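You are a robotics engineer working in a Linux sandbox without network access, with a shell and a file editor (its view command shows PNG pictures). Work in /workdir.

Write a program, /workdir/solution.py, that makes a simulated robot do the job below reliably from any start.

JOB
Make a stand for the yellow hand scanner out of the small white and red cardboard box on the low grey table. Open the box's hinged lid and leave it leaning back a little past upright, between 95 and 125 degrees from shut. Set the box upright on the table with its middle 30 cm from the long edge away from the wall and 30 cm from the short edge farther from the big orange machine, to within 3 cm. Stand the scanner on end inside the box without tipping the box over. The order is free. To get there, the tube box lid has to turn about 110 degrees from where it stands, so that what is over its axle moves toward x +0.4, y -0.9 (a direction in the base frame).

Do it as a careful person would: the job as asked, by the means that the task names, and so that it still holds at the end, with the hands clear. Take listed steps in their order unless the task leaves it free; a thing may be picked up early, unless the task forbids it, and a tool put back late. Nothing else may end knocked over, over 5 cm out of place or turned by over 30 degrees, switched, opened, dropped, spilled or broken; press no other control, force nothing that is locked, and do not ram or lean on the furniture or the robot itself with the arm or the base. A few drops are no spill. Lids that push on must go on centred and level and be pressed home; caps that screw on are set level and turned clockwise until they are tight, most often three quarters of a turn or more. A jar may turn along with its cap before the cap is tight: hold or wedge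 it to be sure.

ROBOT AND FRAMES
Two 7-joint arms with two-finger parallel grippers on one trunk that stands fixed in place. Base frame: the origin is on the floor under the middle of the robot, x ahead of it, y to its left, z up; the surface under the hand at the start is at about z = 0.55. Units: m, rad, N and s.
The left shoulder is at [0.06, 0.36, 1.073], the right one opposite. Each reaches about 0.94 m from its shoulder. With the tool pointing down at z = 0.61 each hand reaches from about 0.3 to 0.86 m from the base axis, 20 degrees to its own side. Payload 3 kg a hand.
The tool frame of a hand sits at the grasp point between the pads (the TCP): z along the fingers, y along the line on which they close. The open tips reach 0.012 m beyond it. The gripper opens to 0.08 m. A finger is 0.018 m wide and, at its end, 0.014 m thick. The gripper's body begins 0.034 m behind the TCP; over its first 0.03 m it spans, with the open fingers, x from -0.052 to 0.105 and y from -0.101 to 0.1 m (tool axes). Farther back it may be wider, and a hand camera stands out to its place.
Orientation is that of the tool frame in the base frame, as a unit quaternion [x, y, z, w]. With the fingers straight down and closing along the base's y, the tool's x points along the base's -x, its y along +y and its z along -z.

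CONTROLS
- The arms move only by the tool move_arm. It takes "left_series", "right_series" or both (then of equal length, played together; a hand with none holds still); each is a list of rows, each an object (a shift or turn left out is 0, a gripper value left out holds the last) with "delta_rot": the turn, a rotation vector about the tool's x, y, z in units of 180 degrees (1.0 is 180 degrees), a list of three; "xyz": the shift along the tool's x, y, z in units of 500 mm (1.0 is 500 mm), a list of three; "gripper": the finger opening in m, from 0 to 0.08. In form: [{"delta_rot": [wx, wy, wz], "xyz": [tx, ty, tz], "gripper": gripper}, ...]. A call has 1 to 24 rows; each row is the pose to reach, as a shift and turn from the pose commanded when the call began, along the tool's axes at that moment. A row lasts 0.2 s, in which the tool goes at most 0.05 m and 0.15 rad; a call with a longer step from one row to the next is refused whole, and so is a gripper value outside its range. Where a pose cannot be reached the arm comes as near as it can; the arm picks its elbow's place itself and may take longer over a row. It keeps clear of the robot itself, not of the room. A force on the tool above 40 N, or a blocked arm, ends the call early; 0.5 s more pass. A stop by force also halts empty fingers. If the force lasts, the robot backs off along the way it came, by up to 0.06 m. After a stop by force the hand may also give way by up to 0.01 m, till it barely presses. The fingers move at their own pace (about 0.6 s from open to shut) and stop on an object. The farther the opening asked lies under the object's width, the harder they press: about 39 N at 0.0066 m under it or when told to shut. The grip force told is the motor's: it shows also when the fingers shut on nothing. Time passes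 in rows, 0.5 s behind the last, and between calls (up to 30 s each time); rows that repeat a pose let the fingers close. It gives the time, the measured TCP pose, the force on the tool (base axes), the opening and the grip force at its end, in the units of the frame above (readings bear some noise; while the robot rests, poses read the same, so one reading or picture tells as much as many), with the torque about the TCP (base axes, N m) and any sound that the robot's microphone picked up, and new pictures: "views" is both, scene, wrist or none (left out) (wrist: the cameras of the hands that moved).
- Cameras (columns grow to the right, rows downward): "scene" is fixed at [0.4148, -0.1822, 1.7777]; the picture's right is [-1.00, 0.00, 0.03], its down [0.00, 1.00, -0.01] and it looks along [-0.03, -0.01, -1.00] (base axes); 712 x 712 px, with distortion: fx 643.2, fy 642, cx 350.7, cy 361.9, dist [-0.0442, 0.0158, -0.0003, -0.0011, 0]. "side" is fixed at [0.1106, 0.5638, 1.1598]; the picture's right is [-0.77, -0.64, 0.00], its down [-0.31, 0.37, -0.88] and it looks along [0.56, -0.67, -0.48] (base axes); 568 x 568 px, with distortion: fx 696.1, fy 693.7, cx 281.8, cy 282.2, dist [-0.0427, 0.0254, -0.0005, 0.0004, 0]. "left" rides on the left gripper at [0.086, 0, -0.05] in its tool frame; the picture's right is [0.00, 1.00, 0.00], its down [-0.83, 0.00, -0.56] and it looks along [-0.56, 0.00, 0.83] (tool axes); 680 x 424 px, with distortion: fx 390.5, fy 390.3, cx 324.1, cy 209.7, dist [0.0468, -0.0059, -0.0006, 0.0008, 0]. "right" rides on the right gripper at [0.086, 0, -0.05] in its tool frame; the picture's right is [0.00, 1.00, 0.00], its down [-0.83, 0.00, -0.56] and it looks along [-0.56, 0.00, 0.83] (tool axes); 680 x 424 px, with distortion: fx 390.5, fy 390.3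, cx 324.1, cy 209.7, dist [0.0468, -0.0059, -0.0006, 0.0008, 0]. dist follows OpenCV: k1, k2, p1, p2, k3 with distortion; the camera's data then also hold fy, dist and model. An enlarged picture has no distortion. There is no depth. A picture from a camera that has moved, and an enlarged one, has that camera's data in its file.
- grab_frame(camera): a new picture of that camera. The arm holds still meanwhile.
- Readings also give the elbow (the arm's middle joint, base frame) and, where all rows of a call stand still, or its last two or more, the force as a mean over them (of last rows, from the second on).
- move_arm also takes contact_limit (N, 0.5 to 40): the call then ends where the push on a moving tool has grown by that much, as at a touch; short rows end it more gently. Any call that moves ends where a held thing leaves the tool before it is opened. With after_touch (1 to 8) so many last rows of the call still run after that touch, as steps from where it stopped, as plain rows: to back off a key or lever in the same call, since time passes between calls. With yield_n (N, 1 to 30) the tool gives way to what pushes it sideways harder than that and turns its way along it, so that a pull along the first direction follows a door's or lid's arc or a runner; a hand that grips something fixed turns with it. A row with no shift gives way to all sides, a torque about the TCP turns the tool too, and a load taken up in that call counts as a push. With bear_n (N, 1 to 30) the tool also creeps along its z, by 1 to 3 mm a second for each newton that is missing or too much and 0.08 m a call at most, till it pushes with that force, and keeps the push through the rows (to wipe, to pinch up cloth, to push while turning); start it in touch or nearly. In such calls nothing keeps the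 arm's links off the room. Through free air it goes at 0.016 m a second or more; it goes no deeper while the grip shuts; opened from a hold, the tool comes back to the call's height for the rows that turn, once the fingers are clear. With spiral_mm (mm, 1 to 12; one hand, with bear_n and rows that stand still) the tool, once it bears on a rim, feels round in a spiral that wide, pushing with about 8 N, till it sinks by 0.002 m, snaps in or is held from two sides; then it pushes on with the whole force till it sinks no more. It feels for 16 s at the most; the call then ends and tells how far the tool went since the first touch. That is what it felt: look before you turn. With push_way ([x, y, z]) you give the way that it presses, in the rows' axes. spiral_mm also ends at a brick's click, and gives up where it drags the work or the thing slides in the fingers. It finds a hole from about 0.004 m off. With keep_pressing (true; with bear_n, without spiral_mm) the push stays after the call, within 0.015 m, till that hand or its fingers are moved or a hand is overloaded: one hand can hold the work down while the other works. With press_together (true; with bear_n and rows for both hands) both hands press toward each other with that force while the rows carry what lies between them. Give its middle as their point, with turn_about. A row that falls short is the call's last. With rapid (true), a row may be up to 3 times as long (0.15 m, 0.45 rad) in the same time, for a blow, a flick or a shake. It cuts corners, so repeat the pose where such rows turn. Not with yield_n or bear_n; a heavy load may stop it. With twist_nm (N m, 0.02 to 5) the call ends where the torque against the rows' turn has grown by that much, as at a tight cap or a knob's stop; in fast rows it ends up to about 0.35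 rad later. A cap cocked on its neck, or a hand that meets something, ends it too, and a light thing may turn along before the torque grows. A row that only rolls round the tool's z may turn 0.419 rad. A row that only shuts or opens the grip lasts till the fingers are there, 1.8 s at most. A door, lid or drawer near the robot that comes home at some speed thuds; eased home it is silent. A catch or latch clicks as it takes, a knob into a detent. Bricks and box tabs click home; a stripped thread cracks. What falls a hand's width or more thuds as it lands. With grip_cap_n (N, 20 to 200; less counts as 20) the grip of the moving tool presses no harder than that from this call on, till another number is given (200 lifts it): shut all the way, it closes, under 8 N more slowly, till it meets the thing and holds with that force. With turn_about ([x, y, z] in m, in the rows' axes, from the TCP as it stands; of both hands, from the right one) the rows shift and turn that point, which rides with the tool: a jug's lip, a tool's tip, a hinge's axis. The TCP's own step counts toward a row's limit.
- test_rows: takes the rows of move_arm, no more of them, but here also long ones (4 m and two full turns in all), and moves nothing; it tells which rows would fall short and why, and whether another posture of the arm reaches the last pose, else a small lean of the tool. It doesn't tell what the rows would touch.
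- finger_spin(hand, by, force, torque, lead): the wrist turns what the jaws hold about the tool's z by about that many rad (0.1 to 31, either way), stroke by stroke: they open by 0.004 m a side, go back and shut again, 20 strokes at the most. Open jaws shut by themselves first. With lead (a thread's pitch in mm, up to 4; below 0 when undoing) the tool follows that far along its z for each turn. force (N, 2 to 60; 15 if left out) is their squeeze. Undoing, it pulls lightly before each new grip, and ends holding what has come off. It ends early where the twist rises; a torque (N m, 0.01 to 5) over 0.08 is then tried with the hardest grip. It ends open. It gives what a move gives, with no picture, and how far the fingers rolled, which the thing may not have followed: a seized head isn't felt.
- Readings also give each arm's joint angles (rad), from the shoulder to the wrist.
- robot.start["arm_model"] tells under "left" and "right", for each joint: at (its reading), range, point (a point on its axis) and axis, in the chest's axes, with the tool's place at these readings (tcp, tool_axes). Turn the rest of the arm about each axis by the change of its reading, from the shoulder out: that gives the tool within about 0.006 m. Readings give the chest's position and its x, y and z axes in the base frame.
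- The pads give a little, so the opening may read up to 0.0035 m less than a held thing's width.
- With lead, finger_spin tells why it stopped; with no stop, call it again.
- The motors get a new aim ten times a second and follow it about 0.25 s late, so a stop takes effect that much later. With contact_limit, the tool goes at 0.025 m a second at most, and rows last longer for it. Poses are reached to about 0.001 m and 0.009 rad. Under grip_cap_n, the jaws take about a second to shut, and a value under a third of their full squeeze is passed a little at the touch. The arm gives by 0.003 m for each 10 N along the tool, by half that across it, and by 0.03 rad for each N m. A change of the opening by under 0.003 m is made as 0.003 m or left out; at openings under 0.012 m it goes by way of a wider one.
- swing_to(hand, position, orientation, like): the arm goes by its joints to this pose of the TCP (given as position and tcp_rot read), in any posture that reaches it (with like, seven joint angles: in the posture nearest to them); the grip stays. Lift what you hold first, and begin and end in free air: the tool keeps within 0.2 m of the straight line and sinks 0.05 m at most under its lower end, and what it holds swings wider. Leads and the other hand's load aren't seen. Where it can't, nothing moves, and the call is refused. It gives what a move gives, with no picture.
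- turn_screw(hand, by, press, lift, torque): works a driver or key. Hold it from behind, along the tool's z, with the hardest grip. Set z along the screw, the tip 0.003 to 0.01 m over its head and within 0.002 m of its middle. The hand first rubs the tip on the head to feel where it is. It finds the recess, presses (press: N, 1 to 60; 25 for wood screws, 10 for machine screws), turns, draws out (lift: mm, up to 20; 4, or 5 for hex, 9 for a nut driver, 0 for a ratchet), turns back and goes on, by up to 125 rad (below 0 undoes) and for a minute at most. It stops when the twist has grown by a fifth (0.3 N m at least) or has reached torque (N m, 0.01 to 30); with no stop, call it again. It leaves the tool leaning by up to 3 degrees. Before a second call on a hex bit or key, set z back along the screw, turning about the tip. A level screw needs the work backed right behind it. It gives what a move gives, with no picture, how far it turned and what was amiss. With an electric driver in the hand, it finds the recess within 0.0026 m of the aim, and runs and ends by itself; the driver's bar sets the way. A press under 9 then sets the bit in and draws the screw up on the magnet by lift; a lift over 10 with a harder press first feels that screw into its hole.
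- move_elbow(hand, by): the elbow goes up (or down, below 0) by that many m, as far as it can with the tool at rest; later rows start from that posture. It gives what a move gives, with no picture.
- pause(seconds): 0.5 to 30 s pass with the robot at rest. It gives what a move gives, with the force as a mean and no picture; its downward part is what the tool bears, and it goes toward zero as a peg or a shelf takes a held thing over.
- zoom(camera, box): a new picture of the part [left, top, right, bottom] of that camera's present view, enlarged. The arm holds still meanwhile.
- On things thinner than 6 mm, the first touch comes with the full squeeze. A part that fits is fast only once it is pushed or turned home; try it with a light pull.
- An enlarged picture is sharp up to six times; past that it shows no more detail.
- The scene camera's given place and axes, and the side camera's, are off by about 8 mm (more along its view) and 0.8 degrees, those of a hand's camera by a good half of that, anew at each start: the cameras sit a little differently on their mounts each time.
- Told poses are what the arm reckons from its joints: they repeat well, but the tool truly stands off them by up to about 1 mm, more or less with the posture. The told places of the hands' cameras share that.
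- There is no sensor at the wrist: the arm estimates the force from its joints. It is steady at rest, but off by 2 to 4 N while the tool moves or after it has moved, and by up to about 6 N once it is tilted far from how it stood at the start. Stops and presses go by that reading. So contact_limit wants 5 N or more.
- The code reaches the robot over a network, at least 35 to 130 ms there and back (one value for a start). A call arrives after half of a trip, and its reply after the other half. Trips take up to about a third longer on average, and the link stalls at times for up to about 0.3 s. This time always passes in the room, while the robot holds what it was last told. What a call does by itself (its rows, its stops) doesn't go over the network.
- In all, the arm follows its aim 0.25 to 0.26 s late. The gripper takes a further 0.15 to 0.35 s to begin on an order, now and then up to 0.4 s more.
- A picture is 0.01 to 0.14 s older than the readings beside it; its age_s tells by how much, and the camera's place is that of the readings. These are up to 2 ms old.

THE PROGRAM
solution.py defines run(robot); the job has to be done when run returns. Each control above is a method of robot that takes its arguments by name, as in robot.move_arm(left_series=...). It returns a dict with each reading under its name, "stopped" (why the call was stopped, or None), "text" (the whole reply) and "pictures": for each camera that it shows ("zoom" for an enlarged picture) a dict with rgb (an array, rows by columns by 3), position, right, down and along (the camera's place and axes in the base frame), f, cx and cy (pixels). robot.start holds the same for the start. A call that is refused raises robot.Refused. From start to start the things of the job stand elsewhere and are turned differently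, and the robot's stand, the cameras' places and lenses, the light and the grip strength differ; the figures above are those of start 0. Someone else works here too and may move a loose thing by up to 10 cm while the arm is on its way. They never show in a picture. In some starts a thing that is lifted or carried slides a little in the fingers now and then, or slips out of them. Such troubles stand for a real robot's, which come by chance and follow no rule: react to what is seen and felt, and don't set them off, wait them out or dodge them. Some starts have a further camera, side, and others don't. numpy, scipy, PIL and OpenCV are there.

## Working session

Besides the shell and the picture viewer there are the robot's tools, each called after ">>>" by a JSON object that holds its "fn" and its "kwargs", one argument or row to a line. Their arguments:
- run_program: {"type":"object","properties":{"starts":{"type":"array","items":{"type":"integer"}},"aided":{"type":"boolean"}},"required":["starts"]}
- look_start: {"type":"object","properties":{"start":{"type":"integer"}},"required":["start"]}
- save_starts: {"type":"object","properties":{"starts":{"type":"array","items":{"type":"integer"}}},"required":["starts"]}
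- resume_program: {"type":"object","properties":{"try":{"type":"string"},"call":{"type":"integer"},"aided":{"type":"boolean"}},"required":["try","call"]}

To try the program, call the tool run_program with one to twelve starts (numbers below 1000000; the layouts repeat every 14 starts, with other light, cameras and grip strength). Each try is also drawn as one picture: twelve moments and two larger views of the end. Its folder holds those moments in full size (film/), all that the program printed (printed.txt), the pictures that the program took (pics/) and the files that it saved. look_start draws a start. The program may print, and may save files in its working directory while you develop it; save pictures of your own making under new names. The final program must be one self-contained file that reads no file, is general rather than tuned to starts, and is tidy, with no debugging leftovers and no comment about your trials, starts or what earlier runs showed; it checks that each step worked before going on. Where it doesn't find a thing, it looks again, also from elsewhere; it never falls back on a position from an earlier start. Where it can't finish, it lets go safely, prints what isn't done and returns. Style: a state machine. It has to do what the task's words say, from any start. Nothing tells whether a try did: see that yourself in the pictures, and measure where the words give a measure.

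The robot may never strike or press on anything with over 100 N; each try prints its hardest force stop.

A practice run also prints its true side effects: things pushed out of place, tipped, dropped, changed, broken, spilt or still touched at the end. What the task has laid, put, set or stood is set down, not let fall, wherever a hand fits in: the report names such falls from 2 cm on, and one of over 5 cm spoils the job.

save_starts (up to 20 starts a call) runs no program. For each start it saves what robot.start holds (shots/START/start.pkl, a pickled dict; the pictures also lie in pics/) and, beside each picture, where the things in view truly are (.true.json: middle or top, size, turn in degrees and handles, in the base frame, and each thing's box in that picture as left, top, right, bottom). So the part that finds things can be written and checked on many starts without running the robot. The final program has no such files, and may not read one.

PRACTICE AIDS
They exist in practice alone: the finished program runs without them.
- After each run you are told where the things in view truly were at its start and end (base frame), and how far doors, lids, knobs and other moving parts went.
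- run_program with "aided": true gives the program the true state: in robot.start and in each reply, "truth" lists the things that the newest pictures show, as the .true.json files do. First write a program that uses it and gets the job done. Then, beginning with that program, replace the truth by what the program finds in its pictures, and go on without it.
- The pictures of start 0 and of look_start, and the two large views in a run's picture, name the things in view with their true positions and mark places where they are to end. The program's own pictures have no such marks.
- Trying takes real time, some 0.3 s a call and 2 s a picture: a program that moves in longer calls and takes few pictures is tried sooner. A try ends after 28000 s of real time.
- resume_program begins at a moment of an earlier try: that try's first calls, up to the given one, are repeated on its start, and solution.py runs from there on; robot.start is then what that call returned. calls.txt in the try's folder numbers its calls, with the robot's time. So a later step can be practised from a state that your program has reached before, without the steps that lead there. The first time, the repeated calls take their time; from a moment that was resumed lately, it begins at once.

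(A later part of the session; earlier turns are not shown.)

>>> {"fn": "run_program", "kwargs": {
  "starts": [0,1,2,3,4,5,6],
  "aided": true
}}

```text
start 0: the program ran to its end; ended at 268 s after 144 calls; force stops 0; side effects: none; picture: runs/010_start0/film.png
truly, at the start (base frame, m): tube box lid middle [0.446, -0.139, 0.646], turned to -0.0 degrees (shut 0.0, open 150.0); tube box middle [0.447, -0.14, 0.597], turned -156.0 degrees; low table top [0.6, -0.28, 0.55], turned 180.0 degrees; hand scanner middle [0.526, 0.036, 0.568], turned -79.0 degrees; scanner button middle [0.527, 0.031, 0.582], slid to -0.0 (shut 0.0, open 0.003); banded blank bundle middle [0.42, -0.505, 0.587], turned -102.0 degrees; banded blank bundle middle [0.789, -0.538, 0.966], turned -87.0 degrees; banded blank bundle middle [0.788, -0.558, 0.838], turned -92.0 degrees; banded blank bundle middle [0.788, -0.563, 0.902], turned -94.0 degrees; banded blank bundle middle [0.781, -0.54, 1.03], turned -88.0 degrees; banded blank bundle middle [0.78, -0.567, 0.774], turned -90.0 degrees; banded blank bundle middle [0.79, -0.558, 0.71], turned -90.0 degrees; banded blank bundle middle [0.784, -0.533, 1.094], turned -87.0 degrees; banded blank bundle middle [0.779, -0.561, 0.646], turned -93.0 degrees
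truly, at the end (base frame, m): tube box lid middle [0.581, -0.221, 0.698], turned to 104.8 degrees (shut 0.0, open 150.0); tube box middle [0.597, -0.154, 0.597], turned 167.0 degrees; low table top [0.6, -0.28, 0.55], turned 180.0 degrees; hand scanner middle [0.598, -0.165, 0.632], turned -106.0 degrees; tubebox top [0.597, -0.154, 0.553], turned 167.0 degrees; banded blank bundle middle [0.781, -0.54, 1.03], turned -88.0 degrees; banded blank bundle middle [0.789, -0.538, 0.966], turned -87.0 degrees; banded blank bundle middle [0.784, -0.533, 1.094], turned -87.0 degrees; banded blank bundle middle [0.788, -0.563, 0.902], turned -94.0 degrees; banded blank bundle middle [0.42, -0.505, 0.587], turned -102.0 degrees; banded blank bundle middle [0.788, -0.558, 0.838], turned -92.0 degrees; banded blank bundle middle [0.78, -0.567, 0.774], turned -90.0 degrees
truly, parts that move: tube box lid turns from 0 (shut) to 150 (open) degrees: -0 at the start, -0 to 104.8 on the way, 104.8 at the end; scanner button slides from 0 (shut) to 3 (open) mm: -0 at the start, -0 to -0 on the way, -0 at the end
9s)
  [113 t=213.9] pick_scanner -> State.STAND_SCANNER  (12.8s)
       likeness 0.965
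       likeness 0.959
       best_scanner 1 views, 6 guesses: 0.884 Pose([ 0.6113 -0.0819  0.7471],x=[ 0.007  0.051 -0.999],z=[0.22 0.98 0.05])
  [120 t=221.8] check_grasp -> None grasp p=[-0.0566 -0.0011  0.0005] tilt=27.0 w=0.0359 Pose([ 0.6113 -0.0819  0.7471],x=[ 0.007  0.051 -0.999],z=[0.22 0.98 0.05]) TRUE box [0.597, -0.154, 0.597] f=77 tilt 0 lid 104.8 sc [0.612, -0.085, 0.747] yaw -95.0 tilt 92 (1.3s)
       best_scanner 1 views, 6 guesses: 0.823 Pose([ 0.5963 -0.1445  0.7497],x=[-0.014 -0.065 -0.998],z=[ 0.22  0.97 -0.07])
  [122 t=223.9] check_grasp -> None grasp p=[-0.0537 -0.0031 -0.0101] tilt=30.8 w=0.0359 Pose([ 0.5963 -0.1445  0.7497],x=[-0.014 -0.065 -0.998],z=[ 0.22  0.97 -0.07]) TRUE box [0.597, -0.154, 0.597] f=77 tilt 0 lid 104.8 sc [0.597, -0.155, 0.747] yaw -98.0 tilt 95 (1.2s)
     call 125 move_arm STOPPED stopped in row 12 (left hand): the force on the tool changed by as much as was asked; the commanded pose now lies on the row's line, as far along as the tool got
  [127 t=236.4] set_down -> None Pose([ 0.5967 -0.1529  0.6361],x=[-0.003 -0.003 -1.   ],z=[ 0.22  0.97 -0.  ]) (7.5s)
  [127 t=236.4] stand_scanner -> State.INSPECT  (29.8s)
       best_scanner 1 views, 16 guesses: 0.976 Pose([ 0.5995 -0.1685  0.63  ],x=[ 0.  0. -1.],z=[0.38 0.93 0.  ])
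       best_scanner 1 views, 16 guesses: 0.963 Pose([ 0.5944 -0.1671  0.63  ],x=[ 0.  0. -1.],z=[0.3  0.95 0.  ])
       best_scanner 2 views, 16 guesses: 0.956 Pose([ 0.5967 -0.1641  0.6345],x=[-0.014  0.017 -1.   ],z=[0.44 0.9  0.01])
  [135 t=246.4] view_scanner -> None Pose([ 0.5967 -0.1641  0.6345],x=[-0.014  0.017 -1.   ],z=[0.44 0.9  0.01]) TRUE box [0.597, -0.154, 0.597] f=77 tilt 0 lid 104.8 sc [0.598, -0.165, 0.632] yaw -106.0 tilt 90 (11.5s)
       find_box Box(0.5967,-0.1565,f=75.6,lid=102.0) 0.78
  [138 t=251.5] spot_box -> False m=0.78 Box(0.5967,-0.1565,f=75.6,lid=102.0) TRUE box [0.597, -0.154, 0.597] f=77 tilt 0 lid 104.8 sc [0.598, -0.165, 0.632] yaw -106.0 tilt 90 (8.3s)
  [141 t=261.9] spot_box -> True m=0.96 Box(0.5960,-0.1550,f=77.0,lid=103.8) TRUE box [0.597, -0.154, 0.597] f=77 tilt 0 lid 104.8 sc [0.598, -0.165, 0.632] yaw -106.0 tilt 90 (0.3s)
  [142 t=261.9] inspect -> State.CHOOSE  (32.4s)
  [142 t=261.9] choose -> State.END Plan(0.63,left,q=[0.2  0.43 0.31 2.33 1.42 0.31 0.86],['Pose([-0.055  0.    -0.001],x=[0.848 0.    0.53 ],z=[ 0.53  0.   -0.85])']) (0.0s)
Not done: []

start 1: the program ran to its end; ended at 174 s after 104 calls; force stops 0; side effects: none; picture: runs/010_start1/film.png
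truly, at the start (base frame, m): tube box lid middle [0.492, 0.085, 0.646], turned to -0.0 degrees (shut 0.0, open 150.0); tube box middle [0.492, 0.087, 0.597], turned -10.0 degrees; low table top [0.6, -0.18, 0.55], turned 180.0 degrees; hand scanner middle [0.669, 0.171, 0.568], turned 74.0 degrees; scanner button middle [0.67, 0.176, 0.582], slid to -0.0 (shut 0.0, open 0.003); banded blank bundle middle [0.789, -0.438, 0.966], turned -87.0 degrees; banded blank bundle middle [0.781, -0.44, 1.03], turned -88.0 degrees; banded blank bundle middle [0.788, -0.463, 0.902], turned -94.0 degrees; banded blank bundle middle [0.784, -0.433, 1.094], turned -87.0 degrees; banded blank bundle middle [0.788, -0.458, 0.838], turned -92.0 degrees
truly, at the end (base frame, m): tube box lid middle [0.568, -0.117, 0.698], turned to 106.7 degrees (shut 0.0, open 150.0); tube box middle [0.6, -0.054, 0.597], turned 153.0 degrees; low table top [0.6, -0.18, 0.55], turned 180.0 degrees; hand scanner middle [0.602, -0.05, 0.632], turned 62.0 degrees; tubebox top [0.6, -0.054, 0.553], turned 153.0 degrees; banded blank bundle middle [0.781, -0.44, 1.03], turned -88.0 degrees; tube filler air valve middle [0.28, -0.865, 0.934], turned to 90.0 degrees (shut 0.0, open 90.0); banded blank bundle middle [0.789, -0.438, 0.966], turned -87.0 degrees; banded blank bundle middle [0.784, -0.433, 1.094], turned -87.0 degrees; banded blank bundle middle [0.788, -0.463, 0.902], turned -94.0 degrees; banded blank bundle middle [0.4, -0.825, 0.745], turned -176.0 degrees; banded blank bundle middle [0.788, -0.458, 0.838], turned -92.0 degrees; banded blank bundle middle [0.42, -0.405, 0.587], turned -102.0 degrees; banded blank bundle middle [0.78, -0.467, 0.774], turned -90.0 degrees
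truly, parts that move: tube box lid turns from 0 (shut) to 150 (open) degrees: -0 at the start, -0 to 106.7 on the way, 106.7 at the end; scanner button slides from 0 (shut) to 3 (open) mm: -0 at the start, -0 to -0 on the way, -0 at the end; tube filler air valve turns from 0 (shut) to 90 (open) degrees: 90 at the start, 90 to 90 on the way, 90 at the end
.  ])
  [74 t=132.8] check_grasp -> None grasp p=[-0.0554  0.      0.0016] tilt=21.1 w=0.0358 Pose([0.6705 0.1708 0.6067],x=[0.281 0.959 0.014],z=[ 0.   -0.02  1.  ]) TRUE box [0.6, -0.054, 0.597] f=63 tilt 0 lid 106.7 sc [0.669, 0.17, 0.608] yaw 74.0 tilt 0 (0.9s)
  [74 t=132.8] pick_scanner -> State.STAND_SCANNER  (11.9s)
       likeness 0.982
       likeness 0.966
       best_scanner 1 views, 6 guesses: 0.850 Pose([0.6411 0.0191 0.7462],x=[ 0.013  0.024 -1.   ],z=[0.47 0.88 0.03])
  [81 t=139.0] check_grasp -> None grasp p=[-0.0565  0.0002  0.0014] tilt=19.4 w=0.0358 Pose([0.6411 0.0191 0.7462],x=[ 0.013  0.024 -1.   ],z=[0.47 0.88 0.03]) TRUE box [0.6, -0.054, 0.597] f=63 tilt 0 lid 106.7 sc [0.641, 0.02, 0.748] yaw -128.0 tilt 91 (1.0s)
       best_scanner 1 views, 6 guesses: 0.824 Pose([ 0.6074 -0.0414  0.7462],x=[ 0.024  0.05  -0.998],z=[0.47 0.88 0.06])
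  [83 t=140.9] check_grasp -> None grasp p=[-0.0579  0.0002  0.0028] tilt=16.5 w=0.0358 Pose([ 0.6074 -0.0414  0.7462],x=[ 0.024  0.05  -0.998],z=[0.47 0.88 0.06]) TRUE box [0.6, -0.054, 0.597] f=63 tilt 0 lid 106.7 sc [0.607, -0.042, 0.749] yaw -131.0 tilt 92 (0.9s)
     call 86 move_arm STOPPED stopped in row 14 (left hand): the force on the tool changed by as much as was asked; the commanded pose now lies on the row's line, as far along as the tool got
  [88 t=153.7] set_down -> None Pose([ 0.6077 -0.0435  0.6307],x=[-0.001 -0.001 -1.   ],z=[ 0.48  0.88 -0.  ]) (7.3s)
  [88 t=153.7] stand_scanner -> State.INSPECT  (24.9s)
       best_scanner 1 views, 16 guesses: 0.980 Pose([ 0.6032 -0.0532  0.63  ],x=[ 0.  0. -1.],z=[0.56 0.83 0.  ])
       best_scanner 1 views, 16 guesses: 0.975 Pose([ 0.6003 -0.05    0.63  ],x=[ 0.  0. -1.],z=[0.37 0.93 0.  ])
       best_scanner 2 views, 16 guesses: 0.970 Pose([ 0.6029 -0.0506  0.6322],x=[ 0.01  -0.013 -1.   ],z=[ 0.4   0.92 -0.01])
  [98 t=164.9] view_scanner -> None Pose([ 0.6029 -0.0506  0.6322],x=[ 0.01  -0.013 -1.   ],z=[ 0.4   0.92 -0.01]) TRUE box [0.6, -0.054, 0.597] f=63 tilt 0 lid 106.7 sc [0.602, -0.05, 0.632] yaw 62.0 tilt 90 (11.9s)
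  [101 t=168.7] spot_box -> True m=0.97 Box(0.6016,-0.0559,f=62.5,lid=104.1) TRUE box [0.6, -0.054, 0.597] f=63 tilt 0 lid 106.7 sc [0.602, -0.05, 0.632] yaw 62.0 tilt 90 (0.2s)
  [102 t=168.7] inspect -> State.CHOOSE  (15.5s)
  [102 t=168.7] choose -> State.END Plan(0.62,left,q=[ 0.23  0.74  0.29  1.72 -0.74  0.92 -0.87],['Pose([-0.055  0.    -0.001],x=[0.927 0.    0.375],z=[ 0.37  0.   -0.93])']) (0.0s)
Not done: []

start 2: the program ran to its end; ended at 209 s after 117 calls; force stops 0; side effects: none; picture: runs/010_start2/film.png
truly, at the start (base frame, m): tube box lid middle [0.505, -0.034, 0.646], turned to -0.0 degrees (shut 0.0, open 150.0); tube box middle [0.504, -0.033, 0.597], turned 55.0 degrees; low table top [0.65, -0.18, 0.55], turned 180.0 degrees; hand scanner middle [0.61, 0.177, 0.568], turned -9.0 degrees; banded blank bundle middle [0.839, -0.438, 0.966], turned -87.0 degrees; banded blank bundle middle [0.838, -0.463, 0.902], turned -94.0 degrees; banded blank bundle middle [0.838, -0.458, 0.838], turned -92.0 degrees; banded blank bundle middle [0.831, -0.44, 1.03], turned -88.0 degrees; banded blank bundle middle [0.47, -0.405, 0.587], turned -102.0 degrees; banded blank bundle middle [0.83, -0.467, 0.774], turned -90.0 degrees; banded blank bundle middle [0.834, -0.433, 1.094], turned -87.0 degrees; banded blank bundle middle [0.84, -0.458, 0.71], turned -90.0 degrees; scanner button middle [0.615, 0.176, 0.582], slid to -0.0 (shut 0.0, open 0.003); banded blank bundle middle [0.829, -0.461, 0.646], turned -93.0 degrees
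truly, at the end (base frame, m): tube box lid middle [0.65, 0.018, 0.698], turned to 106.5 degrees (shut 0.0, open 150.0); tube box middle [0.648, -0.053, 0.597], turned -2.0 degrees; low table top [0.65, -0.18, 0.55], turned 180.0 degrees; hand scanner middle [0.647, -0.053, 0.632], turned 87.0 degrees; tubebox top [0.648, -0.053, 0.553], turned -2.0 degrees; tube filler air valve middle [0.33, -0.866, 0.934], turned to 90.0 degrees (shut 0.0, open 90.0); banded blank bundle middle [0.45, -0.825, 0.745], turned -176.0 degrees; banded blank bundle middle [0.47, -0.405, 0.587], turned -102.0 degrees; banded blank bundle middle [0.831, -0.44, 1.03], turned -88.0 degrees; banded blank bundle middle [0.839, -0.438, 0.966], turned -87.0 degrees; banded blank bundle middle [0.834, -0.433, 1.094], turned -87.0 degrees
truly, parts that move: tube box lid turns from 0 (shut) to 150 (open) degrees: -0 at the start, -0 to 106.5 on the way, 106.5 at the end; scanner button slides from 0 (shut) to 3 (open) mm: -0 at the start, -0 to -0 on the way, -0 at the end; tube filler air valve turns from 0 (shut) to 90 (open) degrees: 90 at the start, 90 to 90 on the way, 90 at the end
0.0565  0.0001  0.0013] tilt=30.7 w=0.0359 Pose([0.6118 0.1743 0.607 ],x=[ 0.985 -0.173  0.021],z=[-0.02  0.01  1.  ]) TRUE box [0.648, -0.053, 0.597] f=-92 tilt 0 lid 106.5 sc [0.611, 0.175, 0.608] yaw -10.0 tilt 0 (0.8s)
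  [89 t=166.1] pick_scanner -> State.STAND_SCANNER  (13.3s)
       likeness 0.962
       likeness 0.969
       best_scanner 1 views, 6 guesses: 0.971 Pose([ 0.644  -0.1244  0.7476],x=[ 0.    -0.034 -0.999],z=[-0.04 -1.    0.03])
  [96 t=174.8] check_grasp -> None grasp p=[-0.0562  0.0005  0.0041] tilt=29.0 w=0.0359 Pose([ 0.644  -0.1244  0.7476],x=[ 0.    -0.034 -0.999],z=[-0.04 -1.    0.03]) TRUE box [0.648, -0.053, 0.597] f=-92 tilt 0 lid 106.5 sc [0.644, -0.126, 0.749] yaw 74.0 tilt 91 (1.1s)
       best_scanner 1 views, 6 guesses: 0.965 Pose([ 0.647  -0.0567  0.7473],x=[ 0.    -0.014 -1.   ],z=[-0.04 -1.    0.01])
  [98 t=177.7] check_grasp -> None grasp p=[-0.0567  0.0002  0.0049] tilt=28.4 w=0.0359 Pose([ 0.647  -0.0567  0.7473],x=[ 0.    -0.014 -1.   ],z=[-0.04 -1.    0.01]) TRUE box [0.648, -0.053, 0.597] f=-92 tilt 0 lid 106.5 sc [0.647, -0.058, 0.749] yaw 83.0 tilt 93 (1.0s)
     call 101 move_arm STOPPED stopped in row 13 (right hand): the force on the tool changed by as much as was asked; the commanded pose now lies on the row's line, as far along as the tool got
  [103 t=190.3] set_down -> None Pose([ 0.647  -0.0558  0.6317],x=[-0.002  0.    -1.   ],z=[-0.04 -1.   -0.  ]) (7.2s)
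  [103 t=190.3] stand_scanner -> State.INSPECT  (28.7s)
       best_scanner 1 views, 16 guesses: 0.942 Pose([ 0.6449 -0.0518  0.63  ],x=[-0. -0. -1.],z=[-0.21 -0.98  0.  ])
       best_scanner 1 views, 16 guesses: 0.967 Pose([ 0.6488 -0.0526  0.63  ],x=[ 0. -0. -1.],z=[ 0.13 -0.99  0.  ])
       best_scanner 2 views, 16 guesses: 0.943 Pose([ 0.6444 -0.0531  0.6309],x=[-0.051  0.002 -0.999],z=[ 0.06 -1.   -0.01])
  [111 t=199.9] view_scanner -> None Pose([ 0.6444 -0.0531  0.6309],x=[-0.051  0.002 -0.999],z=[ 0.06 -1.   -0.01]) TRUE box [0.648, -0.053, 0.597] f=-92 tilt 0 lid 106.5 sc [0.647, -0.053, 0.632] yaw 87.0 tilt 90 (10.5s)
  [114 t=203.6] spot_box -> True m=0.96 Box(0.6467,-0.0531,f=-92.4,lid=104.2) TRUE box [0.648, -0.053, 0.597] f=-92 tilt 0 lid 106.5 sc [0.647, -0.053, 0.632] yaw 87.0 tilt 90 (0.2s)
  [115 t=203.6] inspect -> State.CHOOSE  (14.6s)
  [115 t=203.6] choose -> State.END Plan(1.58,right,q=[ 1.41  0.95 -0.58  1.63 -0.14  0.46 -1.76],['Pose([-0.055  0.    -0.001],x=[0.848 0.    0.53 ],z=[ 0.53  0.   -0.85])']) (0.0s)
Not done: []

start 3: the program ran to its end; ended at 234 s after 127 calls; force stops 0; side effects: none; picture: runs/010_start3/film.png
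truly, at the start (base frame, m): tube box lid middle [0.592, 0.063, 0.646], turned to -0.0 degrees (shut 0.0, open 150.0); tube box middle [0.593, 0.062, 0.597], turned -119.0 degrees; low table top [0.6, -0.23, 0.55], turned -180.0 degrees; hand scanner middle [0.348, -0.114, 0.568], turned 112.0 degrees; banded blank bundle middle [0.789, -0.487, 0.966], turned -87.0 degrees; banded blank bundle middle [0.789, -0.513, 0.902], turned -94.0 degrees; banded blank bundle middle [0.788, -0.507, 0.838], turned -92.0 degrees; banded blank bundle middle [0.781, -0.489, 1.03], turned -88.0 degrees; banded blank bundle middle [0.78, -0.517, 0.774], turned -90.0 degrees; banded blank bundle middle [0.785, -0.483, 1.094], turned -87.0 degrees; banded blank bundle middle [0.79, -0.508, 0.71], turned -90.0 degrees; banded blank bundle middle [0.779, -0.51, 0.646], turned -93.0 degrees; banded blank bundle middle [0.42, -0.455, 0.587], turned -102.0 degrees; banded blank bundle middle [0.784, -0.523, 0.582], turned -88.0 degrees
truly, at the end (base frame, m): tube box lid middle [0.586, -0.178, 0.696], turned to 113.2 degrees (shut 0.0, open 150.0); tube box middle [0.6, -0.103, 0.597], turned 170.0 degrees; low table top [0.6, -0.23, 0.55], turned -180.0 degrees; hand scanner middle [0.6, -0.099, 0.632], turned 79.0 degrees; tubebox top [0.6, -0.103, 0.553], turned 170.0 degrees; banded blank bundle middle [0.781, -0.489, 1.03], turned -88.0 degrees; banded blank bundle middle [0.789, -0.487, 0.966], turned -87.0 degrees; banded blank bundle middle [0.785, -0.483, 1.094], turned -87.0 degrees; banded blank bundle middle [0.789, -0.513, 0.902], turned -94.0 degrees; banded blank bundle middle [0.42, -0.455, 0.587], turned -102.0 degrees; banded blank bundle middle [0.788, -0.507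, 0.838], turned -92.0 degrees; tube filler air valve middle [0.28, -0.915, 0.934], turned to 90.0 degrees (shut 0.0, open 90.0); banded blank bundle middle [0.78, -0.517, 0.774], turned -90.0 degrees
truly, parts that move: tube box lid turns from 0 (shut) to 150 (open) degrees: -0 at the start, -0 to 113.2 on the way, 113.2 at the end; tube filler air valve turns from 0 (shut) to 90 (open) degrees: 90 at the start, 90 to 90 on the way, 90 at the end; scanner button slides from 0 (shut) to 3 (open) mm: -0 at the start, -0 to -0 on the way, -0 at the end
189.5] check_grasp -> None grasp p=[-0.0548  0.0008  0.0018] tilt=21.9 w=0.0359 Pose([ 0.3495 -0.1135  0.6052],x=[-0.365  0.931  0.001],z=[ 0. -0.  1.]) TRUE box [0.6, -0.103, 0.597] f=80 tilt 0 lid 113.1 sc [0.349, -0.114, 0.608] yaw 112.0 tilt 0 (0.8s)
  [97 t=189.5] pick_scanner -> State.STAND_SCANNER  (11.6s)
       likeness 0.975
       likeness 0.978
       best_scanner 1 views, 6 guesses: 0.855 Pose([ 0.6164 -0.0176  0.7455],x=[ 0.004  0.051 -0.999],z=[0.2  0.98 0.05])
  [104 t=196.2] check_grasp -> None grasp p=[-0.0564  0.0006  0.0019] tilt=19.0 w=0.0359 Pose([ 0.6164 -0.0176  0.7455],x=[ 0.004  0.051 -0.999],z=[0.2  0.98 0.05]) TRUE box [0.6, -0.103, 0.597] f=80 tilt 0 lid 113.1 sc [0.616, -0.018, 0.748] yaw -159.0 tilt 90 (1.0s)
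       best_scanner 1 views, 6 guesses: 0.838 Pose([ 0.6025 -0.0876  0.7466],x=[ 0.014  0.047 -0.999],z=[0.2  0.98 0.05])
  [106 t=198.1] check_grasp -> None grasp p=[-0.0574 -0.0001  0.0035] tilt=16.3 w=0.0359 Pose([ 0.6025 -0.0876  0.7466],x=[ 0.014  0.047 -0.999],z=[0.2  0.98 0.05]) TRUE box [0.6, -0.103, 0.597] f=80 tilt 0 lid 113.1 sc [0.602, -0.089, 0.75] yaw -100.0 tilt 93 (1.1s)
     call 109 move_arm STOPPED stopped in row 14 (left hand): the force on the tool changed by as much as was asked; the commanded pose now lies on the row's line, as far along as the tool got
  [111 t=210.9] set_down -> None Pose([ 0.6026 -0.0898  0.631 ],x=[-0.001 -0.002 -1.   ],z=[ 0.2   0.98 -0.  ]) (8.1s)
  [111 t=210.9] stand_scanner -> State.INSPECT  (29.6s)
       best_scanner 1 views, 16 guesses: 0.975 Pose([ 0.6026 -0.0998  0.63  ],x=[ 0.  0. -1.],z=[0.37 0.93 0.  ])
       best_scanner 1 views, 16 guesses: 0.964 Pose([ 0.5964 -0.1006  0.63  ],x=[ 0.  0. -1.],z=[0.05 1.   0.  ])
       best_scanner 2 views, 16 guesses: 0.943 Pose([ 0.6    -0.0985  0.6325],x=[-0.017 -0.004 -1.   ],z=[ 0.32  0.95 -0.01])
  [121 t=222.9] view_scanner -> None Pose([ 0.6    -0.0985  0.6325],x=[-0.017 -0.004 -1.   ],z=[ 0.32  0.95 -0.01]) TRUE box [0.6, -0.103, 0.597] f=80 tilt 0 lid 113.2 sc [0.6, -0.099, 0.632] yaw 79.0 tilt 90 (13.1s)
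  [124 t=228.3] spot_box -> True m=0.95 Box(0.5998,-0.1023,f=78.5,lid=110.9) TRUE box [0.6, -0.103, 0.597] f=80 tilt 0 lid 113.2 sc [0.6, -0.099, 0.632] yaw 79.0 tilt 90 (0.4s)
  [125 t=228.3] inspect -> State.CHOOSE  (18.4s)
  [125 t=228.3] choose -> State.END Plan(0.73,left,q=[ 1.36  0.84 -0.37  1.54  0.23  1.2  -0.28],['Pose([-0.055  0.    -0.001],x=[0.927 0.    0.375],z=[ 0.37  0.   -0.93])']) (0.0s)
Not done: []

start 4: the program ran to its end; ended at 121 s after 74 calls; force stops 0; side effects: none; picture: runs/010_start4/film.png
truly, at the start (base frame, m): tube box lid middle [0.641, -0.252, 0.646], turned to -0.0 degrees (shut 0.0, open 150.0); tube box middle [0.642, -0.253, 0.597], turned -130.0 degrees; low table top [0.55, -0.28, 0.55], turned -180.0 degrees; hand scanner middle [0.378, 0.068, 0.568], turned 47.0 degrees; banded blank bundle middle [0.739, -0.537, 0.966], turned -87.0 degrees; banded blank bundle middle [0.731, -0.539, 1.03], turned -88.0 degrees; banded blank bundle middle [0.739, -0.563, 0.902], turned -94.0 degrees; banded blank bundle middle [0.738, -0.557, 0.838], turned -92.0 degrees; banded blank bundle middle [0.735, -0.533, 1.094], turned -87.0 degrees; banded blank bundle middle [0.73, -0.567, 0.774], turned -90.0 degrees; banded blank bundle middle [0.74, -0.558, 0.71], turned -90.0 degrees; banded blank bundle middle [0.37, -0.505, 0.587], turned -102.0 degrees; banded blank bundle middle [0.729, -0.56, 0.646], turned -93.0 degrees; scanner button middle [0.381, 0.072, 0.582], slid to -0.0 (shut 0.0, open 0.003)
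truly, at the end (base frame, m): tube box lid middle [0.696, -0.316, 0.646], turned to -0.0 degrees (shut 0.0, open 150.0); tube box middle [0.697, -0.317, 0.597], turned -131.0 degrees; low table top [0.55, -0.28, 0.55], turned -180.0 degrees; hand scanner middle [0.378, 0.068, 0.568], turned 47.0 degrees; banded blank bundle middle [0.731, -0.539, 1.03], turned -88.0 degrees; banded blank bundle middle [0.739, -0.537, 0.966], turned -87.0 degrees; banded blank bundle middle [0.735, -0.533, 1.094], turned -87.0 degrees; banded blank bundle middle [0.739, -0.563, 0.902], turned -94.0 degrees; banded blank bundle middle [0.738, -0.557, 0.838], turned -92.0 degrees; banded blank bundle middle [0.73, -0.567, 0.774], turned -90.0 degrees; banded blank bundle middle [0.37, -0.505, 0.587], turned -102.0 degrees
truly, parts that move: tube box lid turns from 0 (shut) to 150 (open) degrees: -0 at the start, -0 to -0 on the way, -0 at the end; scanner button slides from 0 (shut) to 3 (open) mm: -0 at the start, -0 to -0 on the way, -0 at the end
.729 0.   ],z=[0. 0. 1.]) TRUE box [0.697, -0.317, 0.597] f=139 tilt 0 lid -0.0 sc [0.378, 0.068, 0.568] yaw 47.0 tilt 0 (4.3s)
  [45 t=84.8] spot_box -> True m=0.98 Box(0.6959,-0.3178,f=139.6,lid=0.0) TRUE box [0.697, -0.317, 0.597] f=139 tilt 0 lid -0.0 sc [0.378, 0.068, 0.568] yaw 47.0 tilt 0 (0.4s)
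  [46 t=84.8] inspect -> State.CHOOSE  (9.4s)
  [46] choose raised neither arm can get at the lid
CHOOSE: neither arm can get at the lid
  [47 t=86.6] recover -> State.INSPECT  (1.0s)
       best_scanner 1 views, 16 guesses: 0.974 Pose([0.3792 0.0677 0.568 ],x=[0.684 0.73  0.   ],z=[0. 0. 1.])
  [50 t=89.9] view_scanner -> None Pose([0.3792 0.0677 0.568 ],x=[0.684 0.73  0.   ],z=[0. 0. 1.]) TRUE box [0.697, -0.317, 0.597] f=139 tilt 0 lid -0.0 sc [0.378, 0.068, 0.568] yaw 47.0 tilt 0 (3.8s)
  [53 t=93.0] spot_box -> True m=0.98 Box(0.6960,-0.3180,f=139.6,lid=0.0) TRUE box [0.697, -0.317, 0.597] f=139 tilt 0 lid -0.0 sc [0.378, 0.068, 0.568] yaw 47.0 tilt 0 (0.3s)
  [54 t=93.0] inspect -> State.CHOOSE  (8.4s)
  [54] choose raised neither arm can get at the lid
CHOOSE: neither arm can get at the lid
  [55 t=95.4] recover -> State.INSPECT  (1.3s)
       best_scanner 1 views, 16 guesses: 0.974 Pose([0.379  0.0676 0.568 ],x=[0.683 0.731 0.   ],z=[0. 0. 1.])
  [58 t=99.5] view_scanner -> None Pose([0.379  0.0676 0.568 ],x=[0.683 0.731 0.   ],z=[0. 0. 1.]) TRUE box [0.697, -0.317, 0.597] f=139 tilt 0 lid -0.0 sc [0.378, 0.068, 0.568] yaw 47.0 tilt 0 (4.6s)
  [61 t=104.0] spot_box -> True m=0.98 Box(0.6959,-0.3182,f=139.6,lid=0.0) TRUE box [0.697, -0.317, 0.597] f=139 tilt 0 lid -0.0 sc [0.378, 0.068, 0.568] yaw 47.0 tilt 0 (0.4s)
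  [62 t=104.0] inspect -> State.CHOOSE  (10.5s)
  [62] choose raised neither arm can get at the lid
CHOOSE: neither arm can get at the lid
  [63 t=106.5] recover -> State.INSPECT  (1.2s)
       best_scanner 1 views, 16 guesses: 0.975 Pose([0.379  0.0675 0.568 ],x=[0.684 0.729 0.   ],z=[0. 0. 1.])
  [66 t=109.2] view_scanner -> None Pose([0.379  0.0675 0.568 ],x=[0.684 0.729 0.   ],z=[0. 0. 1.]) TRUE box [0.697, -0.317, 0.597] f=139 tilt 0 lid -0.0 sc [0.378, 0.068, 0.568] yaw 47.0 tilt 0 (4.0s)
  [69 t=113.1] spot_box -> True m=0.98 Box(0.6961,-0.3184,f=139.7,lid=0.0) TRUE box [0.697, -0.317, 0.597] f=139 tilt 0 lid -0.0 sc [0.378, 0.068, 0.568] yaw 47.0 tilt 0 (0.5s)
  [70 t=113.1] inspect -> State.CHOOSE  (9.8s)
  [70] choose raised neither arm can get at the lid
CHOOSE: neither arm can get at the lid
Not done: ['lid', 'box', 'scanner']

start 5: the program ran to its end; ended at 232 s after 127 calls; force stops 0; side effects: none; picture: runs/010_start5/film.png
truly, at the start (base frame, m): tube box lid middle [0.578, -0.216, 0.646], turned to -0.0 degrees (shut 0.0, open 150.0); tube box middle [0.579, -0.216, 0.597], turned -75.0 degrees; low table top [0.65, -0.23, 0.55], turned -180.0 degrees; hand scanner middle [0.475, 0.123, 0.568], turned 73.0 degrees; banded blank bundle middle [0.47, -0.455, 0.587], turned -102.0 degrees; banded blank bundle middle [0.838, -0.507, 0.838], turned -92.0 degrees; banded blank bundle middle [0.839, -0.513, 0.902], turned -94.0 degrees; banded blank bundle middle [0.839, -0.487, 0.966], turned -87.0 degrees; banded blank bundle middle [0.83, -0.517, 0.774], turned -90.0 degrees; banded blank bundle middle [0.831, -0.489, 1.03], turned -88.0 degrees; banded blank bundle middle [0.84, -0.508, 0.71], turned -90.0 degrees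; banded blank bundle middle [0.835, -0.483, 1.094], turned -87.0 degrees; scanner button middle [0.477, 0.128, 0.582], slid to -0.0 (shut 0.0, open 0.003); banded blank bundle middle [0.829, -0.51, 0.646], turned -93.0 degrees; banded blank bundle middle [0.834, -0.523, 0.582], turned -88.0 degrees
truly, at the end (base frame, m): tube box lid middle [0.659, -0.031, 0.698], turned to 104.2 degrees (shut 0.0, open 150.0); tube box middle [0.651, -0.099, 0.597], turned -6.0 degrees; low table top [0.65, -0.23, 0.55], turned -180.0 degrees; hand scanner middle [0.651, -0.104, 0.632], turned -99.0 degrees; tubebox top [0.651, -0.099, 0.553], turned -6.0 degrees; banded blank bundle middle [0.47, -0.455, 0.587], turned -102.0 degrees; tube filler air valve middle [0.33, -0.915, 0.934], turned to 90.0 degrees (shut 0.0, open 90.0); banded blank bundle middle [0.831, -0.489, 1.03], turned -88.0 degrees; banded blank bundle middle [0.839, -0.487, 0.966], turned -87.0 degrees; banded blank bundle middle [0.835, -0.483, 1.094], turned -87.0 degrees
truly, parts that move: tube box lid turns from 0 (shut) to 150 (open) degrees: -0 at the start, -0 to 104.2 on the way, 104.2 at the end; scanner button slides from 0 (shut) to 3 (open) mm: -0 at the start, -0 to -0 on the way, -0 at the end; tube filler air valve turns from 0 (shut) to 90 (open) degrees: 90 at the start, 90 to 90 on the way, 90 at the end
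.0555 -0.0001  0.0017] tilt=31.1 w=0.036 Pose([0.4743 0.1244 0.6062],x=[0.286 0.958 0.009],z=[-0.   -0.01  1.  ]) TRUE box [0.651, -0.099, 0.597] f=-96 tilt 0 lid 104.1 sc [0.475, 0.123, 0.608] yaw 72.0 tilt 0 (0.8s)
  [98 t=190.2] pick_scanner -> State.STAND_SCANNER  (12.3s)
       likeness 0.957
       likeness 0.985
       best_scanner 1 views, 6 guesses: 0.968 Pose([ 0.6456 -0.1718  0.7481],x=[-0.     0.019 -1.   ],z=[-0.09 -1.   -0.02])
  [106 t=201.1] check_grasp -> None grasp p=[-0.0552 -0.0003  0.0015] tilt=32.2 w=0.0357 Pose([ 0.6456 -0.1718  0.7481],x=[-0.     0.019 -1.   ],z=[-0.09 -1.   -0.02]) TRUE box [0.651, -0.099, 0.597] f=-96 tilt 0 lid 104.1 sc [0.645, -0.174, 0.749] yaw 127.0 tilt 91 (1.0s)
       best_scanner 1 views, 6 guesses: 0.975 Pose([ 0.6528 -0.1018  0.7468],x=[ 0.001 -0.023 -1.   ],z=[-0.1  -1.    0.02])
  [108 t=202.9] check_grasp -> None grasp p=[-0.0555 -0.0004  0.0038] tilt=30.5 w=0.0357 Pose([ 0.6528 -0.1018  0.7468],x=[ 0.001 -0.023 -1.   ],z=[-0.1  -1.    0.02]) TRUE box [0.651, -0.099, 0.597] f=-96 tilt 0 lid 104.1 sc [0.651, -0.105, 0.748] yaw 164.0 tilt 90 (0.9s)
     call 111 move_arm STOPPED stopped in row 13 (right hand): the force on the tool changed by as much as was asked; the commanded pose now lies on the row's line, as far along as the tool got
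  [113 t=215.0] set_down -> None Pose([ 0.6531 -0.1028  0.6315],x=[ 0.002 -0.002 -1.   ],z=[-0.09 -1.    0.  ]) (6.2s)
  [113 t=215.0] stand_scanner -> State.INSPECT  (30.7s)
       best_scanner 1 views, 16 guesses: 0.946 Pose([ 0.6476 -0.1003  0.63  ],x=[-0. -0. -1.],z=[-0.23 -0.97  0.  ])
       best_scanner 1 views, 16 guesses: 0.966 Pose([ 0.6539 -0.1025  0.63  ],x=[ 0. -0. -1.],z=[ 0.09 -1.    0.  ])
       best_scanner 2 views, 16 guesses: 0.931 Pose([ 0.6491 -0.1028  0.6316],x=[-0.048  0.01  -0.999],z=[ 0.01 -1.   -0.01])
  [121 t=224.1] view_scanner -> None Pose([ 0.6491 -0.1028  0.6316],x=[-0.048  0.01  -0.999],z=[ 0.01 -1.   -0.01]) TRUE box [0.651, -0.099, 0.597] f=-96 tilt 0 lid 104.2 sc [0.651, -0.104, 0.632] yaw -99.0 tilt 90 (10.6s)
  [124 t=227.7] spot_box -> True m=0.95 Box(0.6523,-0.0993,f=-95.3,lid=102.2) TRUE box [0.651, -0.099, 0.597] f=-96 tilt 0 lid 104.2 sc [0.651, -0.104, 0.632] yaw -99.0 tilt 90 (0.3s)
  [125 t=227.7] inspect -> State.CHOOSE  (14.7s)
  [125 t=227.7] choose -> State.END Plan(0.93,right,q=[ 1.35  0.57 -0.5   2.18  1.85  0.43  1.11],['Pose([-0.055  0.    -0.001],x=[0.848 0.    0.53 ],z=[ 0.53  0.   -0.85])']) (0.0s)
Not done: []

start 6: the program ran to its end; ended at 112 s after 72 calls; force stops 0; side effects: none; picture: runs/010_start6/film.png
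truly, at the start (base frame, m): tube box lid middle [0.609, -0.228, 0.646], turned to -0.0 degrees (shut 0.0, open 150.0); tube box middle [0.609, -0.227, 0.597], turned -16.0 degrees; low table top [0.6, -0.18, 0.55], turned -180.0 degrees; hand scanner middle [0.418, 0.028, 0.568], turned -105.0 degrees; banded blank bundle middle [0.789, -0.437, 0.966], turned -87.0 degrees; banded blank bundle middle [0.789, -0.463, 0.902], turned -94.0 degrees; banded blank bundle middle [0.781, -0.439, 1.03], turned -88.0 degrees; banded blank bundle middle [0.788, -0.457, 0.838], turned -92.0 degrees; banded blank bundle middle [0.42, -0.405, 0.587], turned -102.0 degrees; banded blank bundle middle [0.78, -0.467, 0.774], turned -90.0 degrees; banded blank bundle middle [0.785, -0.433, 1.094], turned -87.0 degrees; scanner button middle [0.417, 0.023, 0.582], slid to -0.0 (shut 0.0, open 0.003); banded blank bundle middle [0.79, -0.458, 0.71], turned -90.0 degrees; banded blank bundle middle [0.779, -0.46, 0.646], turned -93.0 degrees
truly, at the end (base frame, m): tube box lid middle [0.664, -0.195, 0.646], turned to -0.0 degrees (shut 0.0, open 150.0); tube box middle [0.664, -0.193, 0.597], turned -15.0 degrees; low table top [0.6, -0.18, 0.55], turned -180.0 degrees; hand scanner middle [0.418, 0.028, 0.568], turned -105.0 degrees; tubebox top [0.664, -0.193, 0.553], turned -15.0 degrees; banded blank bundle middle [0.781, -0.439, 1.03], turned -88.0 degrees; banded blank bundle middle [0.789, -0.437, 0.966], turned -87.0 degrees; banded blank bundle middle [0.785, -0.433, 1.094], turned -87.0 degrees; banded blank bundle middle [0.789, -0.463, 0.902], turned -94.0 degrees; banded blank bundle middle [0.4, -0.825, 0.745], turned -176.0 degrees; banded blank bundle middle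 [0.788, -0.457, 0.838], turned -92.0 degrees; banded blank bundle middle [0.42, -0.405, 0.587], turned -102.0 degrees; banded blank bundle middle [0.78, -0.467, 0.774], turned -90.0 degrees
truly, parts that move: tube box lid turns from 0 (shut) to 150 (open) degrees: -0 at the start, -0 to -0 on the way, -0 at the end; scanner button slides from 0 (shut) to 3 (open) mm: -0 at the start, -0 to -0 on the way, -0 at the end
 -0.193, 0.597] f=-105 tilt 0 lid -0.0 sc [0.418, 0.028, 0.568] yaw -105.0 tilt 0 (3.0s)
  [43 t=80.0] spot_box -> True m=0.98 Box(0.6634,-0.1936,f=-104.8,lid=0.0) TRUE box [0.664, -0.193, 0.597] f=-105 tilt 0 lid -0.0 sc [0.418, 0.028, 0.568] yaw -105.0 tilt 0 (0.5s)
  [44 t=80.0] inspect -> State.CHOOSE  (8.4s)
  [44] choose raised neither arm can get at the lid
CHOOSE: neither arm can get at the lid
  [45 t=82.5] recover -> State.INSPECT  (1.3s)
       best_scanner 1 views, 16 guesses: 0.991 Pose([0.4173 0.0276 0.568 ],x=[-0.249 -0.968  0.   ],z=[0. 0. 1.])
  [48 t=84.8] view_scanner -> None Pose([0.4173 0.0276 0.568 ],x=[-0.249 -0.968  0.   ],z=[0. 0. 1.]) TRUE box [0.664, -0.193, 0.597] f=-105 tilt 0 lid -0.0 sc [0.418, 0.028, 0.568] yaw -105.0 tilt 0 (3.0s)
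  [51 t=87.3] spot_box -> True m=0.98 Box(0.6635,-0.1943,f=-104.9,lid=0.0) TRUE box [0.664, -0.193, 0.597] f=-105 tilt 0 lid -0.0 sc [0.418, 0.028, 0.568] yaw -105.0 tilt 0 (0.3s)
  [52 t=87.3] inspect -> State.CHOOSE  (7.1s)
  [52] choose raised neither arm can get at the lid
CHOOSE: neither arm can get at the lid
  [53 t=89.0] recover -> State.INSPECT  (0.8s)
       best_scanner 1 views, 16 guesses: 0.986 Pose([0.418  0.0266 0.568 ],x=[-0.253 -0.968  0.   ],z=[0. 0. 1.])
  [56 t=92.0] view_scanner -> None Pose([0.418  0.0266 0.568 ],x=[-0.253 -0.968  0.   ],z=[0. 0. 1.]) TRUE box [0.664, -0.193, 0.597] f=-105 tilt 0 lid -0.0 sc [0.418, 0.028, 0.568] yaw -105.0 tilt 0 (3.5s)
  [59 t=95.5] spot_box -> True m=0.98 Box(0.6637,-0.1921,f=-104.7,lid=0.0) TRUE box [0.664, -0.193, 0.597] f=-105 tilt 0 lid -0.0 sc [0.418, 0.028, 0.568] yaw -105.0 tilt 0 (0.4s)
  [60 t=95.5] inspect -> State.CHOOSE  (8.1s)
  [60] choose raised neither arm can get at the lid
CHOOSE: neither arm can get at the lid
  [61 t=97.9] recover -> State.INSPECT  (1.3s)
       best_scanner 1 views, 16 guesses: 0.978 Pose([0.4179 0.0267 0.568 ],x=[-0.253 -0.968  0.   ],z=[0. 0. 1.])
  [64 t=100.8] view_scanner -> None Pose([0.4179 0.0267 0.568 ],x=[-0.253 -0.968  0.   ],z=[0. 0. 1.]) TRUE box [0.664, -0.193, 0.597] f=-105 tilt 0 lid -0.0 sc [0.418, 0.028, 0.568] yaw -105.0 tilt 0 (3.9s)
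  [67 t=104.2] spot_box -> True m=0.98 Box(0.6636,-0.1945,f=-104.9,lid=0.0) TRUE box [0.664, -0.193, 0.597] f=-105 tilt 0 lid -0.0 sc [0.418, 0.028, 0.568] yaw -105.0 tilt 0 (0.5s)
  [68 t=104.2] inspect -> State.CHOOSE  (9.1s)
  [68] choose raised neither arm can get at the lid
CHOOSE: neither arm can get at the lid
Not done: ['lid', 'box', 'scanner']
```

```bash
cd /workdir && cat > dev/ev.sh <<'E'
#!/bin/sh
# short account of runs
for d in "$@"; do echo "== $d"; f=$d/trace.txt; [ -f $f ] || f=$d/printed.txt
grep -E "raised|STOPPED|likeness|-> False|open_lid ->|move_box ->|choose ->|thud|swing off|pick_scanner ->|lay_scanner|Not done|drag" $f | grep -v "changed by as much" | sed -E 's/,q=\[[^]]*\]//; s/Pose\([^)]*\)//; s/ sc \[.*//; s/^ +//; s/State\.//; s/ t=[0-9.]+//' | cut -c1-150 | awk '/^likeness/{printf "L%s ",$2; next}{print}'
done
E
chmod +x dev/ev.sh; dev/ev.sh runs/010_start[0-3] runs/010_start5; for k in 4 6; do dev/ev.sh runs/010_start$k | head -8; done
```

```text
== runs/010_start0
[3] choose -> INSPECT Plan(0.44,right,['0.384', 'False']) (0.3s)
[22] choose -> OPEN_LID Plan(0.09,right,['0.384', 'False']) (0.1s)
L0.798 [32] open_lid -> INSPECT  (14.5s)
[43] choose -> OPEN_LID Plan(0.20,right,['0.384', 'False']) (0.8s)
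L0.810 [54] open_lid -> INSPECT  (18.5s)
[61] choose -> MOVE_BOX Plan(1.56,right,['[ 0.5995 -0.1548  0.55  ]', '-0.627', '((0.05275, 0), 1.5707963267948966)', '0.010']) (11.5s)
L0.942 L0.823 [74] move_box -> INSPECT  (28.3s)
[87] choose -> INSPECT Plan(1.32,left,['']) (9.1s)
[105] choose -> PICK_SCANNER Plan(0.63,left,['']) (1.3s)
[113] pick_scanner -> STAND_SCANNER  (12.8s)
L0.965 L0.959 [138] spot_box -> False m=0.78 Box(0.5967,-0.1565,f=75.6,lid=102.0) TRUE box [0.597, -0.154, 0.597] f=77 tilt 0 lid 104.8
[142] choose -> END Plan(0.63,left,['']) (0.0s)
Not done: []
== runs/010_start1
[3] choose -> INSPECT Plan(0.47,left,['0.384', 'False']) (0.7s)
[24] choose -> OPEN_LID Plan(0.17,left,['0.384', 'False']) (0.2s)
L0.945 [36] open_lid -> INSPECT  (21.3s)
[43] choose -> MOVE_BOX Plan(1.39,left,['[ 0.6013 -0.0544  0.55  ]', '-3.424', '((0.05275, 0), -1.5707963267948966)', '0.010']) (11.9s)
L0.989 L0.974 [57] move_box -> INSPECT  (24.4s)
[66] choose -> PICK_SCANNER Plan(0.62,left,['']) (1.2s)
[74] pick_scanner -> STAND_SCANNER  (11.9s)
L0.982 L0.966 [102] choose -> END Plan(0.62,left,['']) (0.0s)
Not done: []
== runs/010_start2
[3] choose -> INSPECT Plan(0.46,right,['0.384', 'False']) (0.3s)
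[22] choose -> OPEN_LID Plan(0.07,right,['0.384', 'False']) (0.1s)
[26] open_lid raised the box has been moved
[34] choose -> OPEN_LID Plan(0.07,right,['0.384', 'False']) (0.1s)
L0.921 [44] open_lid -> INSPECT  (25.1s)
[55] choose -> MOVE_BOX Plan(1.77,right,['[ 0.6467 -0.0531  0.55  ]', '-0.973', '((0.05275, 0), 1.5707963267948966)', '0.010']) (7.9s)
L0.998 L0.928 [68] move_box -> INSPECT  (31.4s)
[81] choose -> PICK_SCANNER Plan(1.58,right,['']) (1.6s)
[89] pick_scanner -> STAND_SCANNER  (13.3s)
L0.962 L0.969 [115] choose -> END Plan(1.58,right,['']) (0.0s)
Not done: []
== runs/010_start3
[3] choose -> INSPECT Plan(0.64,left,['0.175', 'False']) (1.0s)
[24] choose -> OPEN_LID Plan(0.40,left,['0.175', 'True']) (0.7s)
[28] spot_box -> False m=-0.02 Box(0.5926,0.0625,f=150.4,lid=0.0) TRUE box [0.626, 0.106, 0.597] f=150 tilt 0 lid -0.0
L0.123 [30] open_lid raised the box has been moved
[38] choose -> OPEN_LID Plan(0.41,left,['0.175', 'True']) (0.5s)
[42] spot_box -> False m=0.67 Box(0.6246,0.1075,f=149.6,lid=0.0) TRUE box [0.626, 0.106, 0.597] f=150 tilt 0 lid -0.0
L0.929 [48] open_lid -> INSPECT  (44.3s)
[55] choose -> OPEN_LID Plan(0.16,left,['0.384', 'True']) (0.1s)
L0.981 [62] open_lid -> INSPECT  (11.7s)
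[69] choose -> MOVE_BOX Plan(1.18,left,['[ 0.5996 -0.1025  0.55  ]', '-1.206', '((0.012, 0.05475), 0)', '0.010']) (7.5s)
L0.958 L0.842 [82] move_box -> INSPECT  (28.2s)
[89] choose -> PICK_SCANNER Plan(0.73,left,['']) (1.5s)
[97] pick_scanner -> STAND_SCANNER  (11.6s)
L0.975 L0.978 [125] choose -> END Plan(0.73,left,['']) (0.0s)
Not done: []
== runs/010_start5
[3] choose -> INSPECT Plan(0.76,right,['0.279', 'False']) (0.6s)
[22] choose -> OPEN_LID Plan(0.48,right,['0.279', 'False']) (1.1s)
L0.971 [34] open_lid -> INSPECT  (19.2s)
[45] choose -> OPEN_LID Plan(0.46,right,['0.279', 'False']) (0.5s)
L0.932 [55] open_lid -> INSPECT  (17.1s)
[66] choose -> MOVE_BOX Plan(1.18,right,['[ 0.6526 -0.0995  0.55  ]', '1.177', '((0.05275, 0), 1.5707963267948966)', '0.010']) (9.7s)
L0.962 L0.853 [79] move_box -> INSPECT  (27.2s)
[88] choose -> PICK_SCANNER Plan(0.93,right,['']) (2.1s)
[98] pick_scanner -> STAND_SCANNER  (12.3s)
L0.957 L0.985 [125] choose -> END Plan(0.93,right,['']) (0.0s)
Not done: []
== runs/010_start4
[3] choose -> INSPECT Plan(0.54,right,['0.384', 'False']) (0.7s)
[22] choose -> OPEN_LID Plan(0.27,right,['0.279', 'False']) (0.5s)
[26] spot_box -> False m=0.16 Box(0.6422,-0.2540,f=140.7,lid=0.0) TRUE box [0.685, -0.303, 0.597] f=139 tilt 0 lid -0.0
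L-0.021 [28] open_lid raised the box has been moved
[38] choose raised neither arm can get at the lid
[46] choose raised neither arm can get at the lid
[54] choose raised neither arm can get at the lid
== runs/010_start6
[3] choose -> INSPECT Plan(1.42,right,['0.384', 'False']) (1.0s)
[22] choose -> OPEN_LID Plan(0.65,right,['0.384', 'False']) (0.5s)
[26] spot_box -> False m=0.12 Box(0.6079,-0.2269,f=-105.5,lid=0.0) TRUE box [0.649, -0.202, 0.597] f=-105 tilt 0 lid -0.0
L0.027 [28] open_lid raised the box has been moved
[36] choose raised neither arm can get at the lid
[44] choose raised neither arm can get at the lid
[52] choose raised neither arm can get at the lid
```

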